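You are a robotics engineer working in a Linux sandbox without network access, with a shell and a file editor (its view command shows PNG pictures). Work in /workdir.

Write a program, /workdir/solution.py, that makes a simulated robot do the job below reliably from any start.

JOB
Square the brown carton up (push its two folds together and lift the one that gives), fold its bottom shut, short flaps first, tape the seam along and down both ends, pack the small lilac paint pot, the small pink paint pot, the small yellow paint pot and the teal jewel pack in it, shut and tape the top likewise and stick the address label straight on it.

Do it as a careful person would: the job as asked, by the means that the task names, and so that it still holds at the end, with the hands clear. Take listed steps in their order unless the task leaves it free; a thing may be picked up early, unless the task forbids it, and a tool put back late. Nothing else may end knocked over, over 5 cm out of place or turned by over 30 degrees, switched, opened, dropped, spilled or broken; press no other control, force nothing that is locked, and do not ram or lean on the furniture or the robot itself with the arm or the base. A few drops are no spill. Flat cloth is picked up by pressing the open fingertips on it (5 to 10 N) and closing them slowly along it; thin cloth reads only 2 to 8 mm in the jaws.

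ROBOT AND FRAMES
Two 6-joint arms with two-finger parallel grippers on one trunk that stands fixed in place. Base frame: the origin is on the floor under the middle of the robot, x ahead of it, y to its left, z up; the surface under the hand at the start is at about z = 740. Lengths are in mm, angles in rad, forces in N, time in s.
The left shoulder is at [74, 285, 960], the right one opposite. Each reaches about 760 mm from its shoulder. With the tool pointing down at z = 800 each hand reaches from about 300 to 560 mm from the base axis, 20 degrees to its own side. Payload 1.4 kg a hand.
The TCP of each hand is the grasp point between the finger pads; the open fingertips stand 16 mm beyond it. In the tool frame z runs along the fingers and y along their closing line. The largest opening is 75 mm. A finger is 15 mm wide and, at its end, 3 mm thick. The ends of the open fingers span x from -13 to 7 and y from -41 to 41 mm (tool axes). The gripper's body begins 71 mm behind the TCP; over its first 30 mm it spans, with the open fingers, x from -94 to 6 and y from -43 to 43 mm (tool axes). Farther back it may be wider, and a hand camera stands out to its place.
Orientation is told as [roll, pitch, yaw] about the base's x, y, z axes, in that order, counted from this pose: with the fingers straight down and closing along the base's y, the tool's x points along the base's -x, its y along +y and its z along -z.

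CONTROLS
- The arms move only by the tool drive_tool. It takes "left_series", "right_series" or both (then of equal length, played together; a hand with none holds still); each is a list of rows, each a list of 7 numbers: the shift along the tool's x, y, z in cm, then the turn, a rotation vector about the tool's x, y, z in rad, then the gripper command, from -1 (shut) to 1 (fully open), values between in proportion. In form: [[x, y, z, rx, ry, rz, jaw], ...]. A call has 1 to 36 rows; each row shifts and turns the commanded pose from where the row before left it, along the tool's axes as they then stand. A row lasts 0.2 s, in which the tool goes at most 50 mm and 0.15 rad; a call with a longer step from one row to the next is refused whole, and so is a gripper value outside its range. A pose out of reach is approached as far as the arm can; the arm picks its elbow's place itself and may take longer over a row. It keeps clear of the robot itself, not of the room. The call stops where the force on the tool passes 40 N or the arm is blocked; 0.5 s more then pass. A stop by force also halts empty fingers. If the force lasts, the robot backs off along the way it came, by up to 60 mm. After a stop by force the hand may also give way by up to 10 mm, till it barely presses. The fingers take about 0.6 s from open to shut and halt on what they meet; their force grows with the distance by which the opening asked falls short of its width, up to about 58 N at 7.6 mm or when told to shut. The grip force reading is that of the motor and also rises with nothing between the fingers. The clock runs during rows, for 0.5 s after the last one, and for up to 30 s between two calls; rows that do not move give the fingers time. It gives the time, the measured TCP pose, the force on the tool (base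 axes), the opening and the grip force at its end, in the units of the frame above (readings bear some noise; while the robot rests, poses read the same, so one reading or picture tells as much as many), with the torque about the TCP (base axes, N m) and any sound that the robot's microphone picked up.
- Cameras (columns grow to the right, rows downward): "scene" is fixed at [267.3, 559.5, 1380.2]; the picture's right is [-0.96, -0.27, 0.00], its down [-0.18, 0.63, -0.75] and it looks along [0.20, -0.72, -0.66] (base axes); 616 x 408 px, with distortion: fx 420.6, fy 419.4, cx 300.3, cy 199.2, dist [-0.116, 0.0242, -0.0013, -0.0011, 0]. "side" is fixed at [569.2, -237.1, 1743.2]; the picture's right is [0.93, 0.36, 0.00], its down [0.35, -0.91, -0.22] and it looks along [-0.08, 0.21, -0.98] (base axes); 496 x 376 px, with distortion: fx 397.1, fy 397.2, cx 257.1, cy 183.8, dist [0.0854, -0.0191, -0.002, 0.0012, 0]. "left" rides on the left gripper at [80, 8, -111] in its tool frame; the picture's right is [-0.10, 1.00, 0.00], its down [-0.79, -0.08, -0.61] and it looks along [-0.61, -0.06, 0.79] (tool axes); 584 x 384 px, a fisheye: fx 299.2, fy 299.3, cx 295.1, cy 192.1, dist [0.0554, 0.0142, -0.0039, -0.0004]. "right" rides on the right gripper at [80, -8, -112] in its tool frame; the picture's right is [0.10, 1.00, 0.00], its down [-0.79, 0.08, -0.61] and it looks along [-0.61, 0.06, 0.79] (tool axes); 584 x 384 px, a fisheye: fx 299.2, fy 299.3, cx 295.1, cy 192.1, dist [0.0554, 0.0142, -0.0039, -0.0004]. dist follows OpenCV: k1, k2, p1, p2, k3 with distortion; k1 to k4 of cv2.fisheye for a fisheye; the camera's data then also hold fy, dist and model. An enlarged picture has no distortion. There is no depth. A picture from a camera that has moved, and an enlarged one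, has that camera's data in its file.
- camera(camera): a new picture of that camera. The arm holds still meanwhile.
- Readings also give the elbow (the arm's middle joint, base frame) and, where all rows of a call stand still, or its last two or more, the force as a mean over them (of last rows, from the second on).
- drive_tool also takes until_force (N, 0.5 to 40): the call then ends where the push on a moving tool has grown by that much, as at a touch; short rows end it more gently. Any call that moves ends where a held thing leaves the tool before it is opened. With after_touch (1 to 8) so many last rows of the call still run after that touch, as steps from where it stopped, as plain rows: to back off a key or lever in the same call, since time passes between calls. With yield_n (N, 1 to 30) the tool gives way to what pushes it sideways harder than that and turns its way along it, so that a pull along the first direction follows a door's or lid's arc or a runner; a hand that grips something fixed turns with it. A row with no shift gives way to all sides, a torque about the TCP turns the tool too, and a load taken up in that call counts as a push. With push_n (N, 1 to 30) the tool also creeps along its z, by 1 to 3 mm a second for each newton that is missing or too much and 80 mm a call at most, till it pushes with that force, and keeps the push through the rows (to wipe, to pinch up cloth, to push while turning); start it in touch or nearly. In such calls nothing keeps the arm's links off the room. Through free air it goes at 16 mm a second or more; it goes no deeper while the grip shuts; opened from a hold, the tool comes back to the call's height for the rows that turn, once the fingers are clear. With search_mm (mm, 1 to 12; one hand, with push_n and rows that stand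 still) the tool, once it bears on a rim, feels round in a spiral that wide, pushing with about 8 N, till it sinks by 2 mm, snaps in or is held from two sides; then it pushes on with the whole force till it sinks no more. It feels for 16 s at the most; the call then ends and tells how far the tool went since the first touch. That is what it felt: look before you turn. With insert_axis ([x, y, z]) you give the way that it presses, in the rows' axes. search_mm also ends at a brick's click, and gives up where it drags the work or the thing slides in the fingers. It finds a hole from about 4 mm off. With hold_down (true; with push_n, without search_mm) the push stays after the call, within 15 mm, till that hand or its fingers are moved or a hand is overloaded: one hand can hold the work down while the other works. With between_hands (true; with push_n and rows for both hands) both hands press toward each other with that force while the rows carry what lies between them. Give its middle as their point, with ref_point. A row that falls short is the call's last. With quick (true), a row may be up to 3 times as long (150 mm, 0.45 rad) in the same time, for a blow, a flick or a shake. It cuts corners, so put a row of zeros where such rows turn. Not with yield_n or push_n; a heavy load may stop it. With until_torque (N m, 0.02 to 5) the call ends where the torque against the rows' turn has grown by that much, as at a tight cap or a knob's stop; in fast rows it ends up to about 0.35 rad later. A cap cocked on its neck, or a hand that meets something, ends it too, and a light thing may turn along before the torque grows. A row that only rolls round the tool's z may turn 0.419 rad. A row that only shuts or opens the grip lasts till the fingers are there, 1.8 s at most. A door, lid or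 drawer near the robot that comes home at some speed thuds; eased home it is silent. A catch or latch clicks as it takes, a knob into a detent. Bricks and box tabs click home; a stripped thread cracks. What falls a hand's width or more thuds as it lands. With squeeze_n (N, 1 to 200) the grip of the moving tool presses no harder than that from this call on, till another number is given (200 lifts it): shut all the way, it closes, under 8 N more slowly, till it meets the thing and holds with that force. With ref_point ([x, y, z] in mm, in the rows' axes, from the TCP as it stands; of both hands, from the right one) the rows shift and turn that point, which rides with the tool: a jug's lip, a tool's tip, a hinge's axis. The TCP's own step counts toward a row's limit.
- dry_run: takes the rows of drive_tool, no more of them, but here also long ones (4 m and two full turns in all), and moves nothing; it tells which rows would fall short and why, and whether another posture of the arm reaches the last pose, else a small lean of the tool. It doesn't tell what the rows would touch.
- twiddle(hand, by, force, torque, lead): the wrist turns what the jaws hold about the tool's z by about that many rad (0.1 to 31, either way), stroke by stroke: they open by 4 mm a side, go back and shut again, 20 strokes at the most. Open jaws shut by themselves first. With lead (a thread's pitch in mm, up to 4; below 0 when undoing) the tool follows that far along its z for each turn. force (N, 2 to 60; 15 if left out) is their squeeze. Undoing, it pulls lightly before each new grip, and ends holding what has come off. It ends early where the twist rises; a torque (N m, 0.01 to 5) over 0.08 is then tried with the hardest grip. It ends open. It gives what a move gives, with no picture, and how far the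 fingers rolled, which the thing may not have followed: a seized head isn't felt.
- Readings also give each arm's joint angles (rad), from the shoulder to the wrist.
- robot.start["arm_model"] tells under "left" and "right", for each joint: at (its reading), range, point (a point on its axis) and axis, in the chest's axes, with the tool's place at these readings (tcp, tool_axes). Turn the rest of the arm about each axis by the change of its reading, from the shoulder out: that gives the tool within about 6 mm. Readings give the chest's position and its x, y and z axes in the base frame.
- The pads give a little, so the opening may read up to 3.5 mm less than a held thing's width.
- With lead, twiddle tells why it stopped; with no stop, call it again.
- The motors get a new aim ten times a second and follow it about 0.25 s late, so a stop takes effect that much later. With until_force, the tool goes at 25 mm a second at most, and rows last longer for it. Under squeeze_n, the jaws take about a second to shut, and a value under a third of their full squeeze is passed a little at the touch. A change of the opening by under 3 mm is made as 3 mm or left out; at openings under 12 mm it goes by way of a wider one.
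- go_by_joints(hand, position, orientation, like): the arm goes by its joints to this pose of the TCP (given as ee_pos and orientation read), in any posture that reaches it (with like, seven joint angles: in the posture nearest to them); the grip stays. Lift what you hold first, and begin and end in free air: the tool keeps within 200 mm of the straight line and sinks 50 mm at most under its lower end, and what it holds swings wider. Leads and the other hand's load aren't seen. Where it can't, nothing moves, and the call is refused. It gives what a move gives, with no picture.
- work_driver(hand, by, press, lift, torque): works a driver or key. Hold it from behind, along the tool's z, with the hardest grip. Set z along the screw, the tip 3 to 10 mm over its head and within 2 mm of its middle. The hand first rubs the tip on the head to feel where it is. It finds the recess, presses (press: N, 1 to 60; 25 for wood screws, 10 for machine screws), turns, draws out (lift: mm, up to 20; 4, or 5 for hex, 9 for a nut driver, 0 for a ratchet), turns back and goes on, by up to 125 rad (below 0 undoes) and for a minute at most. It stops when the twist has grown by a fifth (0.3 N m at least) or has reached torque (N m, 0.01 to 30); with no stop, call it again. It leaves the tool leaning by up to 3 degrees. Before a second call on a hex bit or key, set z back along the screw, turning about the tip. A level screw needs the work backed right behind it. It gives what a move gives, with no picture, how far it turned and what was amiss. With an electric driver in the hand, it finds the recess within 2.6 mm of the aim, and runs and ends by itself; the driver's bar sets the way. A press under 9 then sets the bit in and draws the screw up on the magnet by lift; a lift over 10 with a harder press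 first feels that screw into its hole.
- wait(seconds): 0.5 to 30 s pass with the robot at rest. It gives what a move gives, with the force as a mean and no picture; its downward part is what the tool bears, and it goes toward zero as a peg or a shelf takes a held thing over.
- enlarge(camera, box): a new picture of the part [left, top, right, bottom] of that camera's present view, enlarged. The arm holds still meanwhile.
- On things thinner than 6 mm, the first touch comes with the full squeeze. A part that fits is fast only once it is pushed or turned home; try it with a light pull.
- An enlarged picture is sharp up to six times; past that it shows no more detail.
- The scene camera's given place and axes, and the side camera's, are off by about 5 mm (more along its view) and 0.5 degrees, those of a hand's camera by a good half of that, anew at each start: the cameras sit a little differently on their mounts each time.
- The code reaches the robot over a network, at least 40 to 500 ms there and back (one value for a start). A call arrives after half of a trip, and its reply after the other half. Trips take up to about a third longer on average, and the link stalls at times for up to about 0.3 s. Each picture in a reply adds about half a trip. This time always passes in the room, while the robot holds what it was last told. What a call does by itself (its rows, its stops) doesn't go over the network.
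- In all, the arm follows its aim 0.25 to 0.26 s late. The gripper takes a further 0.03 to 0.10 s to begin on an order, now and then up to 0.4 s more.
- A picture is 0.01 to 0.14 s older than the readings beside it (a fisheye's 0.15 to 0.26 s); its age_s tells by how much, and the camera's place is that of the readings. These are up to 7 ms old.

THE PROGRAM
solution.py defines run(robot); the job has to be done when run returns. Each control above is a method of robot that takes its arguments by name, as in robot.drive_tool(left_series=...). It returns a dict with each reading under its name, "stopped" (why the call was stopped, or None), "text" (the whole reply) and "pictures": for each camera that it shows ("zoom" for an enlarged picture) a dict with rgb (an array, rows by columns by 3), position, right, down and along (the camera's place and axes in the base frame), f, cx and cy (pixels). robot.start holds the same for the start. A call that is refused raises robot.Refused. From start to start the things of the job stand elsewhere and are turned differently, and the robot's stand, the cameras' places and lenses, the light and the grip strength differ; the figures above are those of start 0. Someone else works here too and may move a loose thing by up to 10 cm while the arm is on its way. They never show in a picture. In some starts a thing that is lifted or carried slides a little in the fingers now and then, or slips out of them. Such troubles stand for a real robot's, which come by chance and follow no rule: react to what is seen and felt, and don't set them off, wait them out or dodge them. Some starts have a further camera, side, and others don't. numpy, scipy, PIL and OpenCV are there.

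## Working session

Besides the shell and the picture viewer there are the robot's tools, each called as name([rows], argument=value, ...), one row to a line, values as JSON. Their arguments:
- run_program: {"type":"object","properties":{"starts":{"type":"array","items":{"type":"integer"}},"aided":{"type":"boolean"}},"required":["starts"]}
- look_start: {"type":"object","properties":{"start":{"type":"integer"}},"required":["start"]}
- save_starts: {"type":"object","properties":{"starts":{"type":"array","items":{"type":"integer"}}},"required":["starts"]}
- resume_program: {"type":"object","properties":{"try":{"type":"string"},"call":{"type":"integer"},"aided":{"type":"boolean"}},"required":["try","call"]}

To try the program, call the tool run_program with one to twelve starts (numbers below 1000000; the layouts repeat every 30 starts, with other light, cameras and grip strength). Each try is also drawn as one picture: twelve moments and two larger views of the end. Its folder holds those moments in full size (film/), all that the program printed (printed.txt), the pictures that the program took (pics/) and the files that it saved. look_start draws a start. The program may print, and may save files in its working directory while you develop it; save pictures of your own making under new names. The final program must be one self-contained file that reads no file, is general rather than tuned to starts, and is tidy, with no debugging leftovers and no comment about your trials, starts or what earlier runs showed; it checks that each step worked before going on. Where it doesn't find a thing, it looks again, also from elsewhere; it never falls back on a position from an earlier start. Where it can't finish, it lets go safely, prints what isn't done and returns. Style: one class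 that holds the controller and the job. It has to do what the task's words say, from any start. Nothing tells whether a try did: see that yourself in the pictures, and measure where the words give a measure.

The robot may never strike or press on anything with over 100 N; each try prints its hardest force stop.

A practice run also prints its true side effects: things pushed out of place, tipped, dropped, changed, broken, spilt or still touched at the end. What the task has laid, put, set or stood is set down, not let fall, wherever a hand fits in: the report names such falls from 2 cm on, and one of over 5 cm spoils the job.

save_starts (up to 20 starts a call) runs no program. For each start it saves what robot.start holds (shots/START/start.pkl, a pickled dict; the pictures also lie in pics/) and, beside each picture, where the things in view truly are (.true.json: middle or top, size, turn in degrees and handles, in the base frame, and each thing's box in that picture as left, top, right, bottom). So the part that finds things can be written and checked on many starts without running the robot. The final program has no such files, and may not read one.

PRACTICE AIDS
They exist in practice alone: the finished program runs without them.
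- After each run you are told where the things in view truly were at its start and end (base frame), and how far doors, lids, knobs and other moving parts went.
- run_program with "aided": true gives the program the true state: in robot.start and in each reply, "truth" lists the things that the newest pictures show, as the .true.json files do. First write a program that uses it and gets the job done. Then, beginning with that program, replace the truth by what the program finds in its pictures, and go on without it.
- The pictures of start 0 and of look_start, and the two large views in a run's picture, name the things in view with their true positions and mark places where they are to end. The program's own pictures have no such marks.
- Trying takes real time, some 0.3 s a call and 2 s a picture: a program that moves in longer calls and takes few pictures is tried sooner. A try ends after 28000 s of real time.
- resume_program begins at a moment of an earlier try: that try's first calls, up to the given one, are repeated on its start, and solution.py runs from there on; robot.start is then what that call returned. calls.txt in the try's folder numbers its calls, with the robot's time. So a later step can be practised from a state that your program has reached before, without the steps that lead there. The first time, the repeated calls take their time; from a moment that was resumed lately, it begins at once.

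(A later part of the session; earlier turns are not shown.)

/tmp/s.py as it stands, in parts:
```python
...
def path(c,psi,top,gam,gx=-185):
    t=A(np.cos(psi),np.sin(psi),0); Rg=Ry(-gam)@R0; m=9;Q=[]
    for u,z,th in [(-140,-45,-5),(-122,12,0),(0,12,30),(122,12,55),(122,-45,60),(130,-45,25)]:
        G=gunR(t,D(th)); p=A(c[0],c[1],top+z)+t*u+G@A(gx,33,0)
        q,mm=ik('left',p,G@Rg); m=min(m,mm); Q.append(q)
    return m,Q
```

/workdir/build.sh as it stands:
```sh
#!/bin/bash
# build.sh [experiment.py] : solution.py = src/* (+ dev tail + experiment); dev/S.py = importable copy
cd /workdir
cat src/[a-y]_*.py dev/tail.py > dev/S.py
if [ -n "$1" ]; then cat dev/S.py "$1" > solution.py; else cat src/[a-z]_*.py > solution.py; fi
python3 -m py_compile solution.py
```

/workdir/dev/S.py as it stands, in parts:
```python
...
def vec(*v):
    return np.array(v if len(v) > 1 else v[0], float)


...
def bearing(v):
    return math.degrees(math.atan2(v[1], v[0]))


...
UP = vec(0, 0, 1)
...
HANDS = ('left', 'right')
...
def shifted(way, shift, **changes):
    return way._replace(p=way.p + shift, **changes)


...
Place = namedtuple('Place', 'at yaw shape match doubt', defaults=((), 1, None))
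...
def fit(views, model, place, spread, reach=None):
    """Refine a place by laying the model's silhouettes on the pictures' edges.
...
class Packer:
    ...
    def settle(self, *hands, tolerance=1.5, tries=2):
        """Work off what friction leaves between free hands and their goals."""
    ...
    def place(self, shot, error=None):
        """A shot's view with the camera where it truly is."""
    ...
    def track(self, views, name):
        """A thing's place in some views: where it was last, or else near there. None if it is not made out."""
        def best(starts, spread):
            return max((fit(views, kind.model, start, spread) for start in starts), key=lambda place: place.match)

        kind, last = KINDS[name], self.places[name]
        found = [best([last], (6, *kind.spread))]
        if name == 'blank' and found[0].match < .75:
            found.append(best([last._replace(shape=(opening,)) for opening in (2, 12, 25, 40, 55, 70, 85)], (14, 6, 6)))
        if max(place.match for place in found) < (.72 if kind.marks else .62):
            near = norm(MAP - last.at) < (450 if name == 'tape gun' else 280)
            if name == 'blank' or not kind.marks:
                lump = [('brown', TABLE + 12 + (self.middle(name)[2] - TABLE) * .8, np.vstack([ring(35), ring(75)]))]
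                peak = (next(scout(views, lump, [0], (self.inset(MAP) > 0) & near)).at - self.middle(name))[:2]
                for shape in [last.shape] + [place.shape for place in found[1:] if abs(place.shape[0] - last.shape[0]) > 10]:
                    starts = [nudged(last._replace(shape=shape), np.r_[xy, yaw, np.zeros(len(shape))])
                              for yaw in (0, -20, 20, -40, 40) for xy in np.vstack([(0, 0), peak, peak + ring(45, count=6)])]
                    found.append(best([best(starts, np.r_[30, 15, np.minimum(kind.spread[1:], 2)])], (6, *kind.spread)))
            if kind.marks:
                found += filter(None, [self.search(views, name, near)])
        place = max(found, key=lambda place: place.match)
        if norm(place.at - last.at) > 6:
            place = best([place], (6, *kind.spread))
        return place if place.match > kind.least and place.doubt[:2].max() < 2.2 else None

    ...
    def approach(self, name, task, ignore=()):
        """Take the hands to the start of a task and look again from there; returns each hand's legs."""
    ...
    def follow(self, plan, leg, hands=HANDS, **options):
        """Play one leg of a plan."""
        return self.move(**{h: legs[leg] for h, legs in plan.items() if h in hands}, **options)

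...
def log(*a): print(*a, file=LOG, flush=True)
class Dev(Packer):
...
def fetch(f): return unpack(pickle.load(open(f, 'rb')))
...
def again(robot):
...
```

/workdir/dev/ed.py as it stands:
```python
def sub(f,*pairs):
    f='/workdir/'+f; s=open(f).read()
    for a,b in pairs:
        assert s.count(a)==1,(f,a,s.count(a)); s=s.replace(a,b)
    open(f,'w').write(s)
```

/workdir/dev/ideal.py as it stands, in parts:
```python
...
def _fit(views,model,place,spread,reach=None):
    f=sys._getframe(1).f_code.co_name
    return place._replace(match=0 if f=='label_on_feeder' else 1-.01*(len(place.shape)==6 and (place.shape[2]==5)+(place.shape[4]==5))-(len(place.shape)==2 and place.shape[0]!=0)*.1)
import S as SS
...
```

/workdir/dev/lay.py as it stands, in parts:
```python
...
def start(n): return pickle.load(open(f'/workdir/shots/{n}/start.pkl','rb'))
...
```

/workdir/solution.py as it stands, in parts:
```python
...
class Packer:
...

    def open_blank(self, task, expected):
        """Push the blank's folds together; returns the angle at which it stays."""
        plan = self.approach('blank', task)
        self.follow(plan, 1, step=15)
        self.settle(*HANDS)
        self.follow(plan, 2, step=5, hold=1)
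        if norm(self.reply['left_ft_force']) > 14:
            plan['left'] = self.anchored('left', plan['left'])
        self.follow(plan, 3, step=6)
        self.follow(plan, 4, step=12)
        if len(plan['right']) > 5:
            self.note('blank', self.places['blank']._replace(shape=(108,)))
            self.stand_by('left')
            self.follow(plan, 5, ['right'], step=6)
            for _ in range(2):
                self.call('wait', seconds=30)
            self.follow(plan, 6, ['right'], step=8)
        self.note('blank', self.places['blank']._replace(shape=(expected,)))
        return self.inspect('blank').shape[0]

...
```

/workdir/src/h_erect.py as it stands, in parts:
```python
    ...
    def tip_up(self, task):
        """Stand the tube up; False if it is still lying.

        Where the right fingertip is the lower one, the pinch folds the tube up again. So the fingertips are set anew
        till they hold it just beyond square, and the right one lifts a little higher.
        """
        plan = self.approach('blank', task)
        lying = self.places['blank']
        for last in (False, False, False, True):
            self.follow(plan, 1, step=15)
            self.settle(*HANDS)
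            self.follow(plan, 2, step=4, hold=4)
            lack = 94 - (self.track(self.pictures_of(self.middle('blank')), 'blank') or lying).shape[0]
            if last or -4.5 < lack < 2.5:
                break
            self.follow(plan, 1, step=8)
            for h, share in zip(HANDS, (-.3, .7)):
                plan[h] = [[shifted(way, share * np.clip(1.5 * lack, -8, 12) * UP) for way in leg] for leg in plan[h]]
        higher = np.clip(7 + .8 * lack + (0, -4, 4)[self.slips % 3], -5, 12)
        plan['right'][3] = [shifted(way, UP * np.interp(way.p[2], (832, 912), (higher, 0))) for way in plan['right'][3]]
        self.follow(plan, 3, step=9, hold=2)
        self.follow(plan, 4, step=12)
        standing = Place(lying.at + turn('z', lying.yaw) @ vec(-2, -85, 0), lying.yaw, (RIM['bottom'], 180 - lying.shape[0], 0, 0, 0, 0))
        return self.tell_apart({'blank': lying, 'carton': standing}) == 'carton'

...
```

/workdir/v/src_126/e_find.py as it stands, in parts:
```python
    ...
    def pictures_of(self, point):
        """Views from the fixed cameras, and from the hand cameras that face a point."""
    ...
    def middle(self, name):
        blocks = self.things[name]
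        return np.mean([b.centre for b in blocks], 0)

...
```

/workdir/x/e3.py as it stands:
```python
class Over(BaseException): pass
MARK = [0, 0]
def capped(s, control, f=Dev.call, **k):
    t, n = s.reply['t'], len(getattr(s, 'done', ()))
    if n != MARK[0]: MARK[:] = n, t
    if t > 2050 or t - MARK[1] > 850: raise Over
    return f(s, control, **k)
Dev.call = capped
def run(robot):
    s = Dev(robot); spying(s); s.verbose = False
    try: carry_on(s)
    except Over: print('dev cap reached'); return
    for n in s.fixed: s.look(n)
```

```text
truly, at the end (base frame, mm): brown carton middle [330.0, -16.0, 866.0], turned -96.0 degrees; brown carton inside top [406.0, -24.0, 911.0], turned -96.0 degrees; small pink paint pot middle [297.0, -229.0, 759.0], turned -137.0 degrees; small yellow paint pot middle [308.0, -379.0, 759.0], turned 27.0 degrees; address label middle [496.0, -452.0, 815.0], turned -97.0 degrees; brown carton right bottom flap middle [400.0, -100.0, 913.0], turned to 90.2 degrees (shut 90.0, open 0.0); brown carton left bottom flap middle [412.0, 47.0, 910.0], turned to 95.0 degrees (shut 90.0, open 0.0); brown carton right wall middle [395.0, -138.0, 866.0], turned to 87.6 degrees (shut 90.0, open 0.0); brown carton left wall middle [418.0, 85.0, 866.0], turned to 87.6 degrees (shut 90.0, open 0.0); brown carton front bottom flap middle [330.0, -16.0, 955.0], turned to 0.8 degrees (shut 90.0, open 0.0); brown carton back bottom flap middle [482.0, -37.0, 955.0], turned to 0.1 degrees (shut 90.0, open 0.0); brown carton back wall middle [482.0, -37.0, 866.0], turned to 92.4 degrees (shut 90.0, open 0.0); brown carton left top flap middle [417.0, 84.0, 782.0], turned to 1.2 degrees (shut 90.0, open 0.0); brown carton right top flap middle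 [395.0, -138.0, 782.0], turned to 0.0 degrees (shut 90.0, open 0.0); red tape gun middle [481.0, 215.0, 769.0], turned 8.0 degrees; brown carton front top flap middle [331.0, -16.0, 778.0], turned to 2.0 degrees (shut 90.0, open 0.0)
truly, parts that move: brown carton front bottom flap turns from 90 (shut) to 0 (open) degrees: 0 at the start, 0 to 0.9 on the way, 0.8 at the end; brown carton left bottom flap turns from 90 (shut) to 0 (open) degrees: 0 at the start, 0 to 165 on the way, 95 at the end; brown carton back bottom flap turns from 90 (shut) to 0 (open) degrees: 0 at the start, 0 to 0.1 on the way, 0.1 at the end; brown carton left wall turns from 90 (shut) to 0 (open) degrees: 2 at the start, 2 to 135 on the way, 87.6 at the end; brown carton back wall turns from 90 (shut) to 0 (open) degrees: 178 at the start, 45 to 178 on the way, 92.4 at the end; brown carton left top flap turns from 90 (shut) to 0 (open) degrees: 0 at the start, 0 to 8.5 on the way, 1.2 at the end; brown carton front top flap turns from 90 (shut) to 0 (open) degrees: 0 at the start, 0 to 3.6 on the way, 2 at the end; brown carton back top flap turns from 90 (shut) to 0 (open) degrees: 0 at the start, -1.5 to 0.7 on the way, 0.7 at the end
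stopped at 596.1

start 112: the program ran to its end; ended at 365 s after 186 calls; force stops 0; side effects: none; picture: runs/127_start112/film.png
truly, at the start (base frame, mm): brown carton middle [406.0, -51.0, 742.0], turned -81.0 degrees; small lilac paint pot middle [291.0, -332.0, 759.0], turned 138.0 degrees; brown carton inside top [362.0, -59.0, 818.0], turned -81.0 degrees; small pink paint pot middle [391.0, -459.0, 759.0], turned -128.0 degrees; small yellow paint pot middle [410.0, -371.0, 759.0], turned 48.0 degrees; teal jewel pack middle [271.0, -424.0, 753.0], turned -109.0 degrees; address label middle [574.0, -350.0, 815.0], turned -90.0 degrees; brown carton left bottom flap middle [316.0, -30.0, 748.0], turned to 0.0 degrees (shut 90.0, open 0.0); brown carton front bottom flap middle [318.0, -66.0, 742.0], turned to 0.0 degrees (shut 90.0, open 0.0); brown carton left wall middle [400.0, -17.0, 748.0], turned to 2.0 degrees (shut 90.0, open 0.0); brown carton back bottom flap middle [342.0, -214.0, 751.0], turned to 0.0 degrees (shut 90.0, open 0.0); brown carton left top flap middle [484.0, -3.0, 748.0], turned to 0.0 degrees (shut 90.0, open 0.0); brown carton front top flap middle [493.0, -37.0, 742.0], turned to 0.0 degrees (shut 90.0, open 0.0); brown carton back wall middle [430.0, -199.0, 751.0], turned to 178.0 degrees (shut 90.0, open 0.0); brown carton back top flap middle [517.0, -185.0, 751.0], turned to 0.0 degrees (shut 90.0, open 0.0); red tape gun middle [387.0, 277.0, 769.0], turned 8.0 degrees
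truly, at the end (base frame, mm): brown carton middle [334.0, 7.0, 866.0], turned -90.0 degrees; small lilac paint pot middle [477.0, -438.0, 759.0], turned 113.0 degrees; brown carton inside top [411.0, 7.0, 911.0], turned -90.0 degrees; small pink paint pot middle [391.0, -459.0, 759.0], turned -128.0 degrees; small yellow paint pot middle [410.0, -371.0, 759.0], turned 48.0 degrees; teal jewel pack middle [271.0, -424.0, 753.0], turned -109.0 degrees; address label middle [574.0, -350.0, 815.0], turned -90.0 degrees; brown carton left bottom flap middle [409.0, 78.0, 908.0], turned to 97.6 degrees (shut 90.0, open 0.0); brown carton right bottom flap middle [413.0, -71.0, 908.0], turned to 98.1 degrees (shut 90.0, open 0.0); brown carton left wall middle [411.0, 115.0, 866.0], turned to 87.4 degrees (shut 90.0, open 0.0); brown carton right wall middle [411.0, -108.0, 866.0], turned to 87.4 degrees (shut 90.0, open 0.0); brown carton front bottom flap middle [333.0, 7.0, 955.0], turned to -1.5 degrees (shut 90.0, open 0.0); brown carton back bottom flap middle [489.0, 1.0, 955.0], turned to -1.5 degrees (shut 90.0, open 0.0); brown carton back wall middle [488.0, 1.0, 866.0], turned to 92.6 degrees (shut 90.0, open 0.0); brown carton left top flap middle [411.0, 115.0, 782.0], turned to 1.3 degrees (shut 90.0, open 0.0); brown carton right top flap middle [411.0, -108.0, 782.0], turned to -0.0 degrees (shut 90.0, open 0.0)
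truly, parts that move: brown carton left bottom flap turns from 90 (shut) to 0 (open) degrees: 0 at the start, 0 to 162.3 on the way, 97.6 at the end; brown carton front bottom flap turns from 90 (shut) to 0 (open) degrees: 0 at the start, -1.5 to 0.1 on the way, -1.5 at the end; brown carton left wall turns from 90 (shut) to 0 (open) degrees: 2 at the start, 2 to 135 on the way, 87.4 at the end; brown carton back bottom flap turns from 90 (shut) to 0 (open) degrees: 0 at the start, -1.5 to 0 on the way, -1.5 at the end; brown carton left top flap turns from 90 (shut) to 0 (open) degrees: 0 at the start, 0 to 9 on the way, 1.3 at the end; brown carton front top flap turns from 90 (shut) to 0 (open) degrees: 0 at the start, 0 to 2.5 on the way, 2.5 at the end; brown carton back wall turns from 90 (shut) to 0 (open) degrees: 178 at the start, 45 to 178 on the way, 92.6 at the end; brown carton back top flap turns from 90 (shut) to 0 (open) degrees: 0 at the start, -1.9 to 0.3 on the way, 0.2 at the end
stopped at 363.6

start 100: the program ran to its end; ended at 408 s after 163 calls; force stops 0; side effects: none; picture: runs/127_start100/film.png
truly, at the start (base frame, mm): brown carton middle [524.0, 26.0, 742.0], turned -82.0 degrees; small lilac paint pot middle [468.0, -292.0, 759.0], turned 54.0 degrees; brown carton inside top [480.0, 20.0, 818.0], turned -82.0 degrees; small pink paint pot middle [399.0, -383.0, 759.0], turned -94.0 degrees; small yellow paint pot middle [388.0, -279.0, 759.0], turned -143.0 degrees; teal jewel pack middle [579.0, -412.0, 753.0], turned -94.0 degrees; address label middle [664.0, -290.0, 815.0], turned -89.0 degrees; brown carton left bottom flap middle [435.0, 50.0, 748.0], turned to 0.0 degrees (shut 90.0,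 open 0.0); brown carton front bottom flap middle [436.0, 14.0, 742.0], turned to 0.0 degrees (shut 90.0, open 0.0); brown carton back bottom flap middle [456.0, -134.0, 751.0], turned to 0.0 degrees (shut 90.0, open 0.0); brown carton left wall middle [519.0, 61.0, 748.0], turned to 2.0 degrees (shut 90.0, open 0.0); brown carton right bottom flap middle [465.0, -168.0, 744.0], turned to -0.0 degrees (shut 90.0, open 0.0); brown carton back wall middle [544.0, -122.0, 751.0], turned to 178.0 degrees (shut 90.0, open 0.0); brown carton left top flap middle [603.0, 73.0, 748.0], turned to 0.0 degrees (shut 90.0, open 0.0); brown carton front top flap middle [612.0, 38.0, 742.0], turned to 0.0 degrees (shut 90.0, open 0.0); brown carton back top flap middle [632.0, -110.0, 751.0], turned to 0.0 degrees (shut 90.0, open 0.0)
truly, at the end (base frame, mm): brown carton middle [319.0, -5.0, 866.0], turned -89.0 degrees; small lilac paint pot middle [468.0, -292.0, 759.0], turned 54.0 degrees; brown carton inside top [396.0, -3.0, 911.0], turned -89.0 degrees; small pink paint pot middle [399.0, -383.0, 759.0], turned -94.0 degrees; small yellow paint pot middle [388.0, -279.0, 759.0], turned -143.0 degrees; teal jewel pack middle [579.0, -412.0, 753.0], turned -94.0 degrees; address label middle [664.0, -290.0, 815.0], turned -89.0 degrees; brown carton right bottom flap middle [398.0, -78.0, 910.0], turned to 94.1 degrees (shut 90.0, open 0.0); brown carton left bottom flap middle [393.0, 70.0, 909.0], turned to 96.3 degrees (shut 90.0, open 0.0); brown carton left wall middle [393.0, 108.0, 866.0], turned to 88.9 degrees (shut 90.0, open 0.0); brown carton right wall middle [399.0, -116.0, 866.0], turned to 88.9 degrees (shut 90.0, open 0.0); brown carton front bottom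 flap middle [318.0, -5.0, 955.0], turned to -1.5 degrees (shut 90.0, open 0.0); brown carton back bottom flap middle [474.0, -4.0, 955.0], turned to -1.5 degrees (shut 90.0, open 0.0); brown carton back wall middle [473.0, -4.0, 866.0], turned to 91.1 degrees (shut 90.0, open 0.0); brown carton left top flap middle [393.0, 107.0, 782.0], turned to 1.3 degrees (shut 90.0, open 0.0); brown carton right top flap middle [398.0, -116.0, 782.0], turned to -0.0 degrees (shut 90.0, open 0.0)
truly, parts that move: brown carton left bottom flap turns from 90 (shut) to 0 (open) degrees: 0 at the start, 0 to 166.4 on the way, 96.3 at the end; brown carton front bottom flap turns from 90 (shut) to 0 (open) degrees: 0 at the start, -1.5 to 0 on the way, -1.5 at the end; brown carton back bottom flap turns from 90 (shut) to 0 (open) degrees: 0 at the start, -2 to 0 on the way, -1.5 at the end; brown carton left wall turns from 90 (shut) to 0 (open) degrees: 2 at the start, 2 to 135 on the way, 88.9 at the end; brown carton right bottom flap turns from 90 (shut) to 0 (open) degrees: -0 at the start, -0 to 164 on the way, 94.1 at the end; brown carton back wall turns from 90 (shut) to 0 (open) degrees: 178 at the start, 45 to 178 on the way, 91.1 at the end; brown carton left top flap turns from 90 (shut) to 0 (open) degrees: 0 at the start, 0 to 1.4 on the way, 1.3 at the end; brown carton front top flap turns from 90 (shut) to 0 (open) degrees: 0 at the start, 0 to 1.1 on the way, 0.8 at the end
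stopped at 404.5

start 27: the program ran to its end; ended at 437 s after 255 calls; force stops 0; side effects: none; picture: runs/127_start27/film.png
truly, at the start (base frame, mm): brown carton middle [443.0, 105.0, 742.0], turned -90.0 degrees; small lilac paint pot middle [447.0, -185.0, 759.0], turned 100.0 degrees; brown carton inside top [398.0, 105.0, 818.0], turned -90.0 degrees; small pink paint pot middle [348.0, -185.0, 759.0], turned -14.0 degrees; small yellow paint pot middle [462.0, -385.0, 759.0], turned 63.0 degrees; teal jewel pack middle [263.0, -328.0, 753.0], turned -32.0 degrees; address label middle [538.0, -270.0, 815.0], turned -90.0 degrees; brown carton back bottom flap middle [354.0, -45.0, 751.0], turned to 0.0 degrees (shut 90.0, open 0.0); brown carton front bottom flap middle [354.0, 105.0, 742.0], turned to 0.0 degrees (shut 90.0, open 0.0); brown carton left bottom flap middle [358.0, 140.0, 748.0], turned to 0.0 degrees (shut 90.0, open 0.0); brown carton right bottom flap middle [358.0, -80.0, 744.0], turned to -0.0 degrees (shut 90.0, open 0.0); brown carton back wall middle [443.0, -45.0, 751.0], turned to 178.0 degrees (shut 90.0, open 0.0); brown carton left wall middle [443.0, 140.0, 748.0], turned to 2.0 degrees (shut 90.0, open 0.0); brown carton back top flap middle [532.0, -45.0, 751.0], turned to 0.0 degrees (shut 90.0, open 0.0); brown carton front top flap middle [532.0, 105.0, 742.0], turned to 0.0 degrees (shut 90.0, open 0.0); brown carton left top flap middle [528.0, 140.0, 748.0], turned to 0.0 degrees (shut 90.0, open 0.0)
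truly, at the end (base frame, mm): brown carton middle [332.0, 36.0, 866.0], turned -94.0 degrees; small lilac paint pot middle [420.0, -321.0, 759.0], turned 35.0 degrees; brown carton inside top [408.0, 31.0, 911.0], turned -94.0 degrees; small pink paint pot middle [358.0, -399.0, 759.0], turned -115.0 degrees; small yellow paint pot middle [462.0, -385.0, 759.0], turned 63.0 degrees; teal jewel pack middle [263.0, -328.0, 753.0], turned -32.0 degrees; address label middle [538.0, -270.0, 815.0], turned -90.0 degrees; brown carton left bottom flap middle [411.0, 102.0, 908.0], turned to 97.6 degrees (shut 90.0, open 0.0); brown carton right bottom flap middle [405.0, -46.0, 908.0], turned to 98.2 degrees (shut 90.0, open 0.0); brown carton left wall middle [416.0, 140.0, 866.0], turned to 87.4 degrees (shut 90.0, open 0.0); brown carton right wall middle [401.0, -84.0, 866.0], turned to 87.4 degrees (shut 90.0, open 0.0); brown carton front bottom flap middle [331.0, 36.0, 955.0], turned to -1.5 degrees (shut 90.0, open 0.0); brown carton back bottom flap middle [486.0, 20.0, 955.0], turned to -1.5 degrees (shut 90.0, open 0.0); brown carton back wall middle [485.0, 20.0, 866.0], turned to 92.6 degrees (shut 90.0, open 0.0); brown carton left top flap middle [416.0, 140.0, 782.0], turned to -0.0 degrees (shut 90.0, open 0.0); brown carton right top flap middle [401.0, -84.0, 782.0], turned to 0.0 degrees (shut 90.0, open 0.0)
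truly, parts that move: brown carton back bottom flap turns from 90 (shut) to 0 (open) degrees: 0 at the start, -1.5 to 0 on the way, -1.5 at the end; brown carton front bottom flap turns from 90 (shut) to 0 (open) degrees: 0 at the start, -1.5 to 0.6 on the way, -1.5 at the end; brown carton left bottom flap turns from 90 (shut) to 0 (open) degrees: 0 at the start, 0 to 161.1 on the way, 97.6 at the end; brown carton right bottom flap turns from 90 (shut) to 0 (open) degrees: -0 at the start, -0 to 165.5 on the way, 98.2 at the end; brown carton back wall turns from 90 (shut) to 0 (open) degrees: 178 at the start, 45 to 178 on the way, 92.6 at the end; brown carton left wall turns from 90 (shut) to 0 (open) degrees: 2 at the start, 2 to 135 on the way, 87.4 at the end; brown carton back top flap turns from 90 (shut) to 0 (open) degrees: 0 at the start, 0 to 0.6 on the way, 0.5 at the end; brown carton front top flap turns from 90 (shut) to 0 (open) degrees: 0 at the start, 0 to 2.7 on the way, 2.5 at the end
stopped at 436.5

start 135: the program ran to its end; ended at 548 s after 309 calls; force stops 0; side effects: none; picture: runs/127_start135/film.png
truly, at the start (base frame, mm): brown carton middle [283.0, 416.0, 742.0], turned -43.0 degrees; small lilac paint pot middle [522.0, 222.0, 759.0], turned 163.0 degrees; brown carton inside top [253.0, 384.0, 818.0], turned -43.0 degrees; small pink paint pot middle [722.0, 110.0, 759.0], turned 147.0 degrees; small yellow paint pot middle [487.0, 136.0, 759.0], turned -35.0 degrees; teal jewel pack middle [614.0, 128.0, 753.0], turned 94.0 degrees; address label middle [648.0, 282.0, 815.0], turned -30.0 degrees; brown carton front bottom flap middle [223.0, 351.0, 742.0], turned to 0.0 degrees (shut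 90.0, open 0.0); brown carton left bottom flap middle [200.0, 378.0, 748.0], turned to 0.0 degrees (shut 90.0, open 0.0); brown carton back bottom flap middle [334.0, 250.0, 751.0], turned to 0.0 degrees (shut 90.0, open 0.0); brown carton left wall middle [258.0, 440.0, 748.0], turned to 2.0 degrees (shut 90.0, open 0.0); brown carton right bottom flap middle [363.0, 229.0, 744.0], turned to -0.0 degrees (shut 90.0, open 0.0); brown carton back wall middle [394.0, 315.0, 751.0], turned to 178.0 degrees (shut 90.0, open 0.0); brown carton front top flap middle [344.0, 482.0, 742.0], turned to 0.0 degrees (shut 90.0, open 0.0); brown carton left top flap middle [315.0, 503.0, 748.0], turned to 0.0 degrees (shut 90.0, open 0.0); brown carton back top flap middle [454.0, 381.0, 751.0], turned to 0.0 degrees (shut 90.0, open 0.0)
truly, at the end (base frame, mm): brown carton middle [344.0, 378.0, 742.0], turned -58.0 degrees; small lilac paint pot middle [539.0, 503.0, 759.0], turned -165.0 degrees; brown carton inside top [306.0, 354.0, 818.0], turned -58.0 degrees; small pink paint pot middle [279.0, 560.0, 759.0], turned -175.0 degrees; small yellow paint pot middle [358.0, 636.0, 759.0], turned 34.0 degrees; teal jewel pack middle [475.0, 619.0, 753.0], turned -142.0 degrees; address label middle [648.0, 282.0, 815.0], turned -30.0 degrees; brown carton back bottom flap middle [273.0, 324.0, 895.0], turned to 0.9 degrees (shut 90.0, open 0.0); brown carton back wall middle [349.0, 371.0, 895.0], turned to 93.3 degrees (shut 90.0, open 0.0); brown carton left bottom flap middle [215.0, 424.0, 819.0], turned to -0.9 degrees (shut 90.0, open 0.0); brown carton left wall middle [287.0, 469.0, 819.0], turned to 86.7 degrees (shut 90.0, open 0.0); brown carton back top flap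 middle [424.0, 418.0, 895.0], turned to 0.2 degrees (shut 90.0, open 0.0); brown carton right bottom flap middle [334.0, 235.0, 818.0], turned to 0.5 degrees (shut 90.0, open 0.0); brown carton left top flap middle [359.0, 514.0, 819.0], turned to 0.9 degrees (shut 90.0, open 0.0); brown carton front bottom flap middle [269.0, 331.0, 742.0], turned to 0.7 degrees (shut 90.0, open 0.0); brown carton right wall middle [406.0, 280.0, 818.0], turned to 86.7 degrees (shut 90.0, open 0.0)
truly, parts that move: brown carton front bottom flap turns from 90 (shut) to 0 (open) degrees: 0 at the start, 0 to 0.7 on the way, 0.7 at the end; brown carton left bottom flap turns from 90 (shut) to 0 (open) degrees: 0 at the start, -0.9 to 0.2 on the way, -0.9 at the end; brown carton back bottom flap turns from 90 (shut) to 0 (open) degrees: 0 at the start, -0.2 to 0.9 on the way, 0.9 at the end; brown carton left wall turns from 90 (shut) to 0 (open) degrees: 2 at the start, 2 to 135 on the way, 86.7 at the end; brown carton right bottom flap turns from 90 (shut) to 0 (open) degrees: -0 at the start, -0 to 0.5 on the way, 0.5 at the end; brown carton back wall turns from 90 (shut) to 0 (open) degrees: 178 at the start, 45 to 178 on the way, 93.3 at the end; brown carton front top flap turns from 90 (shut) to 0 (open) degrees: 0 at the start, 0 to 1.2 on the way, 1.2 at the end; brown carton left top flap turns from 90 (shut) to 0 (open) degrees: 0 at the start, 0 to 1.3 on the way, 0.9 at the end
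Trying to square the carton up: the right hand cannot get at the blank
Trying to square the carton up: the right hand cannot get at the blank
Trying to square the carton up: the right hand cannot get at the blank
Not done: square the carton up, shut and tape the bottom, turn the carton over, pack the goods, shut and tape the top, stick the label on, put the tape gun back
```

```bash
cd /workdir; cp v/final_121.py solution.py; for d in runs/127_start*; do echo "== ${d##*start}: $(grep -E 'pinched|> tip_up|> bring|> open_blank|> slide_blank|saw carton|!!|note:' $d/log.txt | sed 's/^#[0-9]* *//; s/t[0-9]* >* //; s/  */ /g; s/saw carton (\(.*\)) \[917\. *\([0-9]*\)\..*/c\2/; s/open_blank /ob/; s/slide_blank.*/slide/; s/^ pinched /p/; s/bring.*/bring/' | cut -c1-60 | uniq | tr '\n' ';')"; done
```

```text
== 100: slide;ob25;ob85;tip_up;p91.7 m0.68;c88;bring;c88;c94;c95;c90;
== 108: slide;ob25;ob85;tip_up;p88.8 m0.75;p88.4 m0.76;pNone;tip_up;p76.9 m0.82;p85.0 m0.83;p107.9 m0.82;p92.9 m0.86;c80;bring;c81;c85;bring;c84;c82;c93;
== 112: slide;ob25;ob85;tip_up;p95.3 m0.87;c86;bring;c86;c97;c99;c92;
== 130: slide;ob25;slide;ob25;ob85;tip_up;p85.4 m0.86;p82.3 m0.63;pNone;tip_up;p84.8 m0.71;p100.9 m0.79;p92.3 m0.76;c90;bring;c91;c92;c91;c90;
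== 131: slide;ob25;ob85;tip_up;p86.9 m0.70;p85.2 m0.71;p104.3 m0.69;p92.2 m0.66;c85;bring;c86;c92;
== 135: slide;ob25;ob85;note: None heard: thud;slide;!! TROUBLE square the carton up Trouble('the right hand cann;slide;!! TROUBLE square the carton up Trouble('the right hand cann;slide;!! TROUBLE square the carton up Trouble('the right hand cann;
== 154: slide;ob25;ob85;tip_up;p90.4 m0.81;pNone;c89;bring;c90;c92;c91;c92;
== 156: slide;ob25;ob85;tip_up;p94.4 m0.79;c86;bring;c85;c86;c89;
== 157: slide;ob25;slide;ob25;note: 'stopped in row 10 (left hand): the force on the tool ;ob85;tip_up;p92.8 m0.64;c87;bring;c88;c94;c95;c92;
== 27: slide;ob25;ob85;tip_up;p96.0 m0.73;c81;bring;c81;bring;c86;c97;c96;c99;c93;
```

```bash
cd /workdir; for n in 108 130 131 154; do echo "== $n"; sed -n '/> tip_up/,/== saved square/p' runs/127_start$n/log.txt | grep -E "leg [23]|pinched|T:.*lw|saw" | sed 's/  */ /g; s/\. / /g; s/\.\]/]/g; s/\[ /[/g; s/ w0//g; s/ F \[[^]]*\]//g; s/^#[0-9]* //; s/T:.* lw=\([0-9]*\).*/T\1/; s/ err / /g; s/ m0.*//' | uniq | tr '\n' ';' | cut -c1-1100; echo; done
```

```text
== 108
saw blank (433 -89 107°) [93];leg 2 l [-0 1 1] r [-1 -3 -2] ; pinched 88.8;leg 2 l [-0 1 1] r [-3 -4 -1] ; pinched 88.4;leg 2 l [-1 1 -0] r [-1 2 -0] ;T106; pinched None;leg 3 l [-1 -10 6] r [-10 14 8] ;T117;saw blank (433 -89 107°) [93];saw blank (513 -105 116°) [95];saw blank (510 -102 116°) [94];leg 2 l [3 0 4] r [-0 -3 -5] ;T76; pinched 76.9;T76;leg 2 l [1 3 3] r [-1 -3 -1] ;T83; pinched 85.0;T84;leg 2 l [-3 -1 -2] r [-6 3 -2] ;T108; pinched 107.9;leg 2 l [2 -0 4] r [-1 -5 -7] ; pinched 92.9;leg 3 l [2 -0 4] r [-2 0 6] ;T103;T99;saw blank (510 -102 116°) [94];T99;saw carton (590 -53 111°) [917 80 -1 -0 1 -1];T99;

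== 130
saw blank (451 26 119°) [95];leg 2 l [3 -2 4] r [0 -2 -2] ;T84; pinched 85.4;T82;leg 2 l [2 0 3] r [-0 -2 -2] ;T82; pinched 82.3;T82;leg 2 l [-0 -2 -0] r [-7 4 1] ;T108; pinched None;leg 3 l [1 -9 3] r [-12 14 7] ;T116;saw blank (451 26 119°) [95];saw blank (517 42 115°) [95];saw blank (513 45 114°) [93];leg 2 l [3 -1 4] r [1 -0 -1] ;T85; pinched 84.8;T84;leg 2 l [2 -2 2] r [0 0 4] ;T100; pinched 100.9;leg 2 l [2 2 4] r [-2 1 -2] ; pinched 92.3;leg 3 l [2 -1 6] r [0 -0 5] ;saw blank (513 45 114°) [93];saw carton (592 82 114°) [917 90 -0 -1 2 -0];

== 131
saw blank (355 -30 103°) [93];leg 2 l [2 -1 2] r [-5 -3 -3] ;T86; pinched 86.9;T84;leg 2 l [0 -0 1] r [0 -1 -1] ;T85; pinched 85.2;T84;leg 2 l [0 -2 1] r [-3 2 2] ;T104; pinched 104.3;leg 2 l [3 -1 3] r [-6 -3 -2] ;T93; pinched 92.2;leg 3 l [-1 -4 2] r [2 -0 5] ;T96;T94;saw blank (355 -30 103°) [93];T94;saw carton (446 -6 101°) [917 85 1 0 -0 -1];T94;

== 154
saw blank (411 100 116°) [93];leg 2 l [-0 1 1] r [-2 -1 -3] ; pinched 90.4;leg 2 l [0 1 2] r [-2 -2 -0] ; pinched None;leg 3 l [2 -1 3] r [1 -1 8] ;saw blank (411 100 116°) [93];saw carton (489 138 115°) [917 89 -0 -1 2 -1];
```

```bash
cd /workdir; cat > /tmp/e.py <<'E'
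import sys; sys.path.insert(0,'dev')
from ed import sub
sub('src/e_find.py',("for opening in (2, 12, 25, 40, 55, 70, 85)]","for opening in (2, 12, 25, 40, 55, 70, 85, 105)]"))
E
python3 /tmp/e.py 2>&1 | tail -1; grep -ln "for opening in (2, 12" src/*.py; cat > v/pin2.py <<'E'
import sys,glob,re,os; sys.path.insert(0,'../dev')
from S import *
for d in sorted(glob.glob('/workdir/runs/127_start*')):
    t=open(d+'/log.txt').read()
    for m in re.finditer(r'#(\d+)   leg 2 .*\n.*\n    pinched (.*)',t):
        n=int(m.group(1)); x,y,yaw,o=map(float,re.findall(r'saw blank \((\S+) (\S+) (\S+)°\) \[(\d+)\.\]',t[:m.start()])[-1])
        fs=[f for f in sorted(glob.glob(d+'/views/*.pkl')) if n<int(os.path.basename(f)[:3])<=n+5]
        vs=[fetch(f) for f in fs]; T={}
        for v,tt in vs: T.update(tt)
        views=[v for v,_ in vs]; tr=T.get('brown carton left wall',{}).get('now') or 180-T.get('brown carton back wall',{}).get('now',180)
        p=Place(vec(x,y,0),yaw,(o,))
        r=[fit(views,lying_carton,p._replace(shape=(a,)),sp) for a,sp in ((o,(6,4,3)),(85,(14,6,6)),(105,(14,6,6)))]
        print(d[-3:],'true',tr,'got',m.group(2),'|',' '.join('%.0f m%.2f d%.1f;'%(a.shape[0],a.match,a.doubt[:2].max()) for a in r),''.join(v.name[:2] for v in views))
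E
cd v; export OMP_NUM_THREADS=1; python3 pin2.py
```

```text
src/e_find.py
100 true 91.8 got 91.7 m0.68 | 92 m0.65 d0.7; 92 m0.69 d0.7; 92 m0.68 d0.7; scsileri
108 true 88.6 got 88.8 m0.75 | 90 m0.71 d0.7; 89 m0.77 d0.7; 90 m0.65 d0.7; scsileri
108 true 87.4 got 88.4 m0.76 | 89 m0.72 d0.7; 89 m0.72 d0.7; 100 m0.34 d0.8; scsileri
108 true 107.0 got None | 94 m0.26 d0.7; 89 m0.26 d1.1; 107 m0.69 d0.6; scsileri
108 true 76.4 got 76.9 m0.82 | 93 m0.52 d1.1; 76 m0.78 d1.1; 100 m0.33 d0.9; scsileri
108 true 84.5 got 85.0 m0.83 | 93 m0.53 d0.6; 85 m0.86 d0.6; 97 m0.36 d0.6; scsileri
108 true 108.2 got 107.9 m0.82 | 96 m0.33 d0.6; 86 m0.34 d0.6; 108 m0.84 d0.8; scsileri
108 true 92.9 got 92.9 m0.86 | 93 m0.86 d0.5; 93 m0.83 d0.6; 93 m0.86 d0.5; scsileri
112 true 95.4 got 95.3 m0.87 | 95 m0.86 d1.0; 95 m0.86 d1.0; 95 m0.88 d1.0; scsileri
130 true 84.0 got 85.4 m0.86 | 90 m0.43 d0.9; 84 m0.67 d0.8; 98 m0.26 d0.8; scsileri
130 true 82.8 got 82.3 m0.63 | 90 m0.41 d0.7; 82 m0.65 d0.7; 97 m0.30 d0.6; scsileri
130 true 108.6 got None | 102 m0.39 d0.9; 89 m0.23 d0.9; 109 m0.79 d1.1; scsileri
130 true 85.5 got 84.8 m0.71 | 86 m0.63 d0.7; 85 m0.73 d0.8; 96 m0.40 d0.7; scsileri
130 true 100.6 got 100.9 m0.79 | 99 m0.61 d0.7; 100 m0.73 d0.8; 101 m0.79 d0.9; scsileri
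130 true 90.8 got 92.3 m0.76 | 92 m0.76 d0.9; 92 m0.74 d0.8; 94 m0.58 d0.7; scsileri
131 true 86.0 got 86.9 m0.70 | 87 m0.69 d1.4; 86 m0.68 d1.4; 96 m0.46 d1.1; scsileri
131 true 85.0 got 85.2 m0.71 | 86 m0.63 d1.0; 85 m0.69 d1.1; 95 m0.45 d0.9; scsileri
131 true 104.5 got 104.3 m0.69 | 95 m0.40 d1.1; 84 m0.34 d1.5; 105 m0.74 d1.4; scsileri
131 true 93.0 got 92.2 m0.66 | 92 m0.64 d0.9; 92 m0.66 d0.9; 93 m0.67 d0.9; scsileri
154 true 88.5 got 90.4 m0.81 | 90 m0.83 d0.8; 90 m0.83 d0.8; 90 m0.81 d0.8; scsileri
154 true 87.8 got None | 90 m0.77 d2.3; 89 m0.84 d2.3; 91 m0.77 d3.0; scsileri
156 true 93.0 got 94.4 m0.79 | 94 m0.79 d0.8; 94 m0.80 d0.7; 95 m0.77 d0.7; scsileri
157 true 92.5 got 92.8 m0.64 | 93 m0.63 d1.5; 93 m0.65 d1.6; 93 m0.64 d1.6; scsileri
t27 true 99.3 got 96.0 m0.73 | 94 m0.59 d1.6; 99 m0.84 d1.2; 100 m0.84 d1.2; scsileri
```

```bash
cd /workdir; cat > /tmp/e.py <<'E'
import sys; sys.path.insert(0,'dev')
from ed import sub
sub('src/e_find.py',("for opening in (2, 12, 25, 40, 55, 70, 85, 105)]","for opening in (2, 12, 25, 40, 55, 70, 85)]"))
s=open('src/h_erect.py').read()
a=s.index("        Where the right fingertip is the lower one"); b=s.index("        higher = np.clip(7")
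s=s[:a]+'''        The arm that reaches farther sags as it pinches, and uneven fingertips shear the tube. So they are set anew
        till they hold it just beyond square; the right one lifts a little higher, against its bent to fold up again.
        """
        plan = self.approach('blank', task)
        lying = self.places['blank']
        uneven = np.clip(.3 * (lying.yaw - bearing(lying.at) - 90), -4, 8)
        for most in (10, 8, 7, 4, 0):
            for h, share in zip(HANDS, (-.3, .7)):
                plan[h] = [[shifted(way, share * uneven * UP) for way in leg] for leg in plan[h]]
            self.follow(plan, 1, step=15)
            self.settle(*HANDS)
            self.follow(plan, 2, step=4, hold=4)
            views = self.pictures_of(self.middle('blank'))
            fits = (fit(views, lying_carton, lying._replace(shape=(opening,)), (14, 6, 6)) for opening in (80, 92, 105))
            lack = 94 - max(fits, key=lambda place: place.match).shape[0]
            if not most or -5 < lack < 3:
                break
            self.follow(plan, 1, step=8)
            uneven = np.clip(1.2 * lack, -min(most, 7), most)
'''+s[b:]
open('src/h_erect.py','w').write(s)
E
python3 /tmp/e.py; sed -n '/def tip_up/,/def erect/p' src/h_erect.py; sed -n '/ob85\|open_blank 85/,$p' runs/127_start135/log.txt | grep -E "note|saw|leg|T:.*lw|station|>|!!" | sed 's/  */ /g; s/\. / /g; s/\.\]/]/g; s/\[ /[/g; s/ w0//g; s/^#\([0-9]*\) /\1 /; s/T:.* lw=\([0-9]*\).*/T\1/; s/ err / /g' | cut -c1-130 | head -50
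```

```text
    def tip_up(self, task):
        """Stand the tube up; False if it is still lying.

        The arm that reaches farther sags as it pinches, and uneven fingertips shear the tube. So they are set anew
        till they hold it just beyond square; the right one lifts a little higher, against its bent to fold up again.
        """
        plan = self.approach('blank', task)
        lying = self.places['blank']
        uneven = np.clip(.3 * (lying.yaw - bearing(lying.at) - 90), -4, 8)
        for most in (10, 8, 7, 4, 0):
            for h, share in zip(HANDS, (-.3, .7)):
                plan[h] = [[shifted(way, share * uneven * UP) for way in leg] for leg in plan[h]]
            self.follow(plan, 1, step=15)
            self.settle(*HANDS)
            self.follow(plan, 2, step=4, hold=4)
            views = self.pictures_of(self.middle('blank'))
            fits = (fit(views, lying_carton, lying._replace(shape=(opening,)), (14, 6, 6)) for opening in (80, 92, 105))
            lack = 94 - max(fits, key=lambda place: place.match).shape[0]
            if not most or -5 < lack < 3:
                break
            self.follow(plan, 1, step=8)
            uneven = np.clip(1.2 * lack, -min(most, 7), most)
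        higher = np.clip(7 + .8 * lack + (0, -4, 4)[self.slips % 3], -5, 12)
        plan['right'][3] = [shifted(way, UP * np.interp(way.p[2], (832, 912), (higher, 0))) for way in plan['right'][3]]
        self.follow(plan, 3, step=9, hold=2)
        self.follow(plan, 4, step=12)
        standing = Place(lying.at + turn('z', lying.yaw) @ vec(-2, -85, 0), lying.yaw, (RIM['bottom'], 180 - lying.shape[0], 0, 0, 0, 0))
        return self.tell_apart({'blank': lying, 'carton': standing}) == 'carton'

    def erect(self):
249 t387 > open_blank 85
255 saw blank (415 268 98°) [24] m0.86 [-0.9 -3.7] 0.6°
255 T24
256 leg 1 l [-4 -0 0] F [-0 1 2] w1 r [-5 -1 -4] F [1 -1 2] w50 
257 T24
260 leg 2 l [-1 0 1] F [0 7 7] w1 r [-1 -1 -3] F [-3 -9 2] w50 
261 T22
263 leg 3 l [-0 -1 1] F [-4 -1 3] w1 r [-17 12 -11] F [-3 -9 2] w50 
264 T118
265 leg 4 l [-3 -2 -5] F [3 4 -1] w1 r [-23 -1 -37] F [3 6 8] w50 
266 T135
267 note: None heard: thud
268 leg 5 r [-29 -26 -69] F [3 6 1] w50 
272 leg 6 r [0 2 -5] F [4 5 1] w50 
273 T86
273 t488 >> inspect blank
279 saw blank (341 377 122°) [86] m0.87 [-2.9 -0.6] 0.3°
279 T86
279 t493 > choose_station blank (434 254 118°) 70
 station (409 254 110°) 
279 t493 > relocate pink pot 0
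279 t493 >> take pink pot 0
285 saw pink pot (278 507 104°) m0.82 [-2.2 -0.8] 
290 saw pink pot (280 509 104°) m0.85 [-0 0.7] 
291 leg 1 l [-5 -3 0] F [-1 1 1] w63 
294 leg 2 l [-4 -6 -2] F [1 -1 1] w63 
297 leg 3 l [0 -2 -1] F [-0 2 -3] w44 
297 t526 >> set_down
297 t526 >>> convey pink pot
300 leg 1 l [-4 -1 1] F [0 -0 1] w44 
302 leg 2 l [-1 -1 -1] F [0 2 4] w44 
304 leg 3 l [-1 -2 -3] F [-0 -1 -2] w56 
304 t538 > slide_blank (409 254 110°)
!! TROUBLE square the carton up Trouble('the right hand cannot get at the blank') [('erect', 1880), ('position', 1706), ('slide_bl
304 t538 > withdraw
306 t542 > choose_station blank (434 254 118°) 70
 station (409 254 110°) 
306 t542 > slide_blank (409 254 110°)
!! TROUBLE square the carton up Trouble('the right hand cannot get at the blank') [('erect', 1880), ('position', 1706), ('slide_bl
306 t542 > withdraw
307 t545 > choose_station blank (434 254 118°) 70
 station (409 254 110°) 
307 t545 > slide_blank (409 254 110°)
!! TROUBLE square the carton up Trouble('the right hand cannot get at the blank') [('erect', 1880), ('position', 1706), ('slide_bl
307 t545 > withdraw
308 t547 > withdraw
```

```bash
cd /workdir; sed -i 's/-(len(place.shape)==2 and place.shape\[0\]!=0)\*.1)/-(len(place.shape)==2 and place.shape[0]!=0)*.1-.05*(tuple(place.shape) in((80,),(105,))))/' dev/ideal.py; ./build.sh x/e3.py; cat >> solution.py <<'E'
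def _tip(s, task, f=Dev.tip_up):
    return f(s, task)
E
./build.sh x/e3.py; cd v; export OMP_NUM_THREADS=1; time python3 ../dev/ideal.py 0 4 7 10 2>&1 | cut -c1-420; grep -E "^== (0|4|7|10):" mock122.txt | cut -c1-420
```

```text
== 0: sim 1173 cpu 34: erect(375 30 87°)14 cpu13; reloc lilac(460 -258>460 -380); reloc yellow(529 -183>440 -300); longs(400 20 28°)14; 0.8; h_gun(408 464 70°)14; pack(380 -40 35°)14; pack(380 -40 52°)14; 0.4; 0.9; horts(500 20 85°)14; longs(400 20 28°)14; 0.8
== 4: sim 1225 cpu 56: erect(400 120 110°)10 via(403 165 155°) cpu32; reloc pink(517 -125>540 -200); erect(400 95 110°)14; horts(425 45 90°)14; longs(425 45 28°)14; 0.8; h_gun(360 528 85°)14; pack(405 10 35°)14; pack(405 10 52°)14; 0.4; 0.9; reloc jewel(702 -155>540 -200); reloc lilac(753 -102>540 -200); horts(500 20 90°)14; longs(425 45 28°)14; 0.8
== 7: sim 1148 cpu 30: erect(375 56 103°)11; horts(400 4 90°)14; longs(400 4 22°)14; 0.7; h_gun(408 414 78°)14; pack(380 -56 35°)14; pack(380 -56 52°)14; 0.4; 0.9; horts(500 54 85°)10;  !fold_shorts[3] l:arm-31 r:arm-31; longs(400 4 22°)14; 0.8;  !draw_longs[4] l:cmdarm-1 r:cmdarm-1
== 10: sim 1166 cpu 38: erect(450 30 111°)7 cpu15; erect(450 30 111°)7 stay; horts(400 2 90°)14; longs(425 27 28°)14; 0.8; h_gun(433 414 70°)14; pack(405 -58 35°)14; pack(405 -58 52°)14; 0.4; 0.9; reloc jewel(578 -411>480 -420); horts(500 -23 85°)13; longs(425 27 28°)14; 0.8
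== 0: sim 1170 cpu 33: erect(375 30 87°)14 cpu13; reloc lilac(460 -258>460 -380); reloc yellow(529 -183>440 -300); longs(400 20 28°)14; 0.8; h_gun(408 464 70°)14; pack(380 -40 35°)14; pack(380 -40 52°)14; 0.4; 0.9; horts(500 20 85°)14; longs(400 20 28°)14; 0.8
== 4: sim 1222 cpu 53: erect(400 120 110°)10 via(403 165 155°) cpu30; reloc pink(517 -125>540 -200); erect(400 95 110°)14; horts(425 45 90°)14; longs(425 45 28°)14; 0.8; h_gun(360 528 85°)14; pack(405 10 35°)14; pack(405 10 52°)14; 0.4; 0.9; reloc jewel(702 -155>540 -200); reloc lilac(753 -102>540 -200); horts(500 20 90°)14; longs(425 45 28°)14; 0.8
== 7: sim 1142 cpu 28: erect(375 56 103°)11; horts(400 4 90°)14; longs(400 4 22°)14; 0.9; h_gun(408 414 78°)14; pack(380 -56 35°)14; pack(380 -56 52°)14; 0.4; 0.9; horts(500 54 85°)10;  !fold_shorts[3] l:arm-31 r:arm-31; longs(400 4 22°)14; 0.8;  !draw_longs[4] l:cmdarm-1 r:cmdarm-1
== 10: sim 1165 cpu 36: erect(450 30 111°)7 cpu14; erect(450 30 111°)7 stay; horts(400 2 90°)14; longs(425 27 28°)14; 0.8; h_gun(433 414 70°)14; pack(405 -58 35°)14; pack(405 -58 52°)14; 0.4; 0.9; reloc jewel(578 -411>480 -420); horts(500 -23 85°)13; longs(425 27 28°)14; 0.8
real	1m34.981s
user	2m39.057s
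sys	0m0.217s
```

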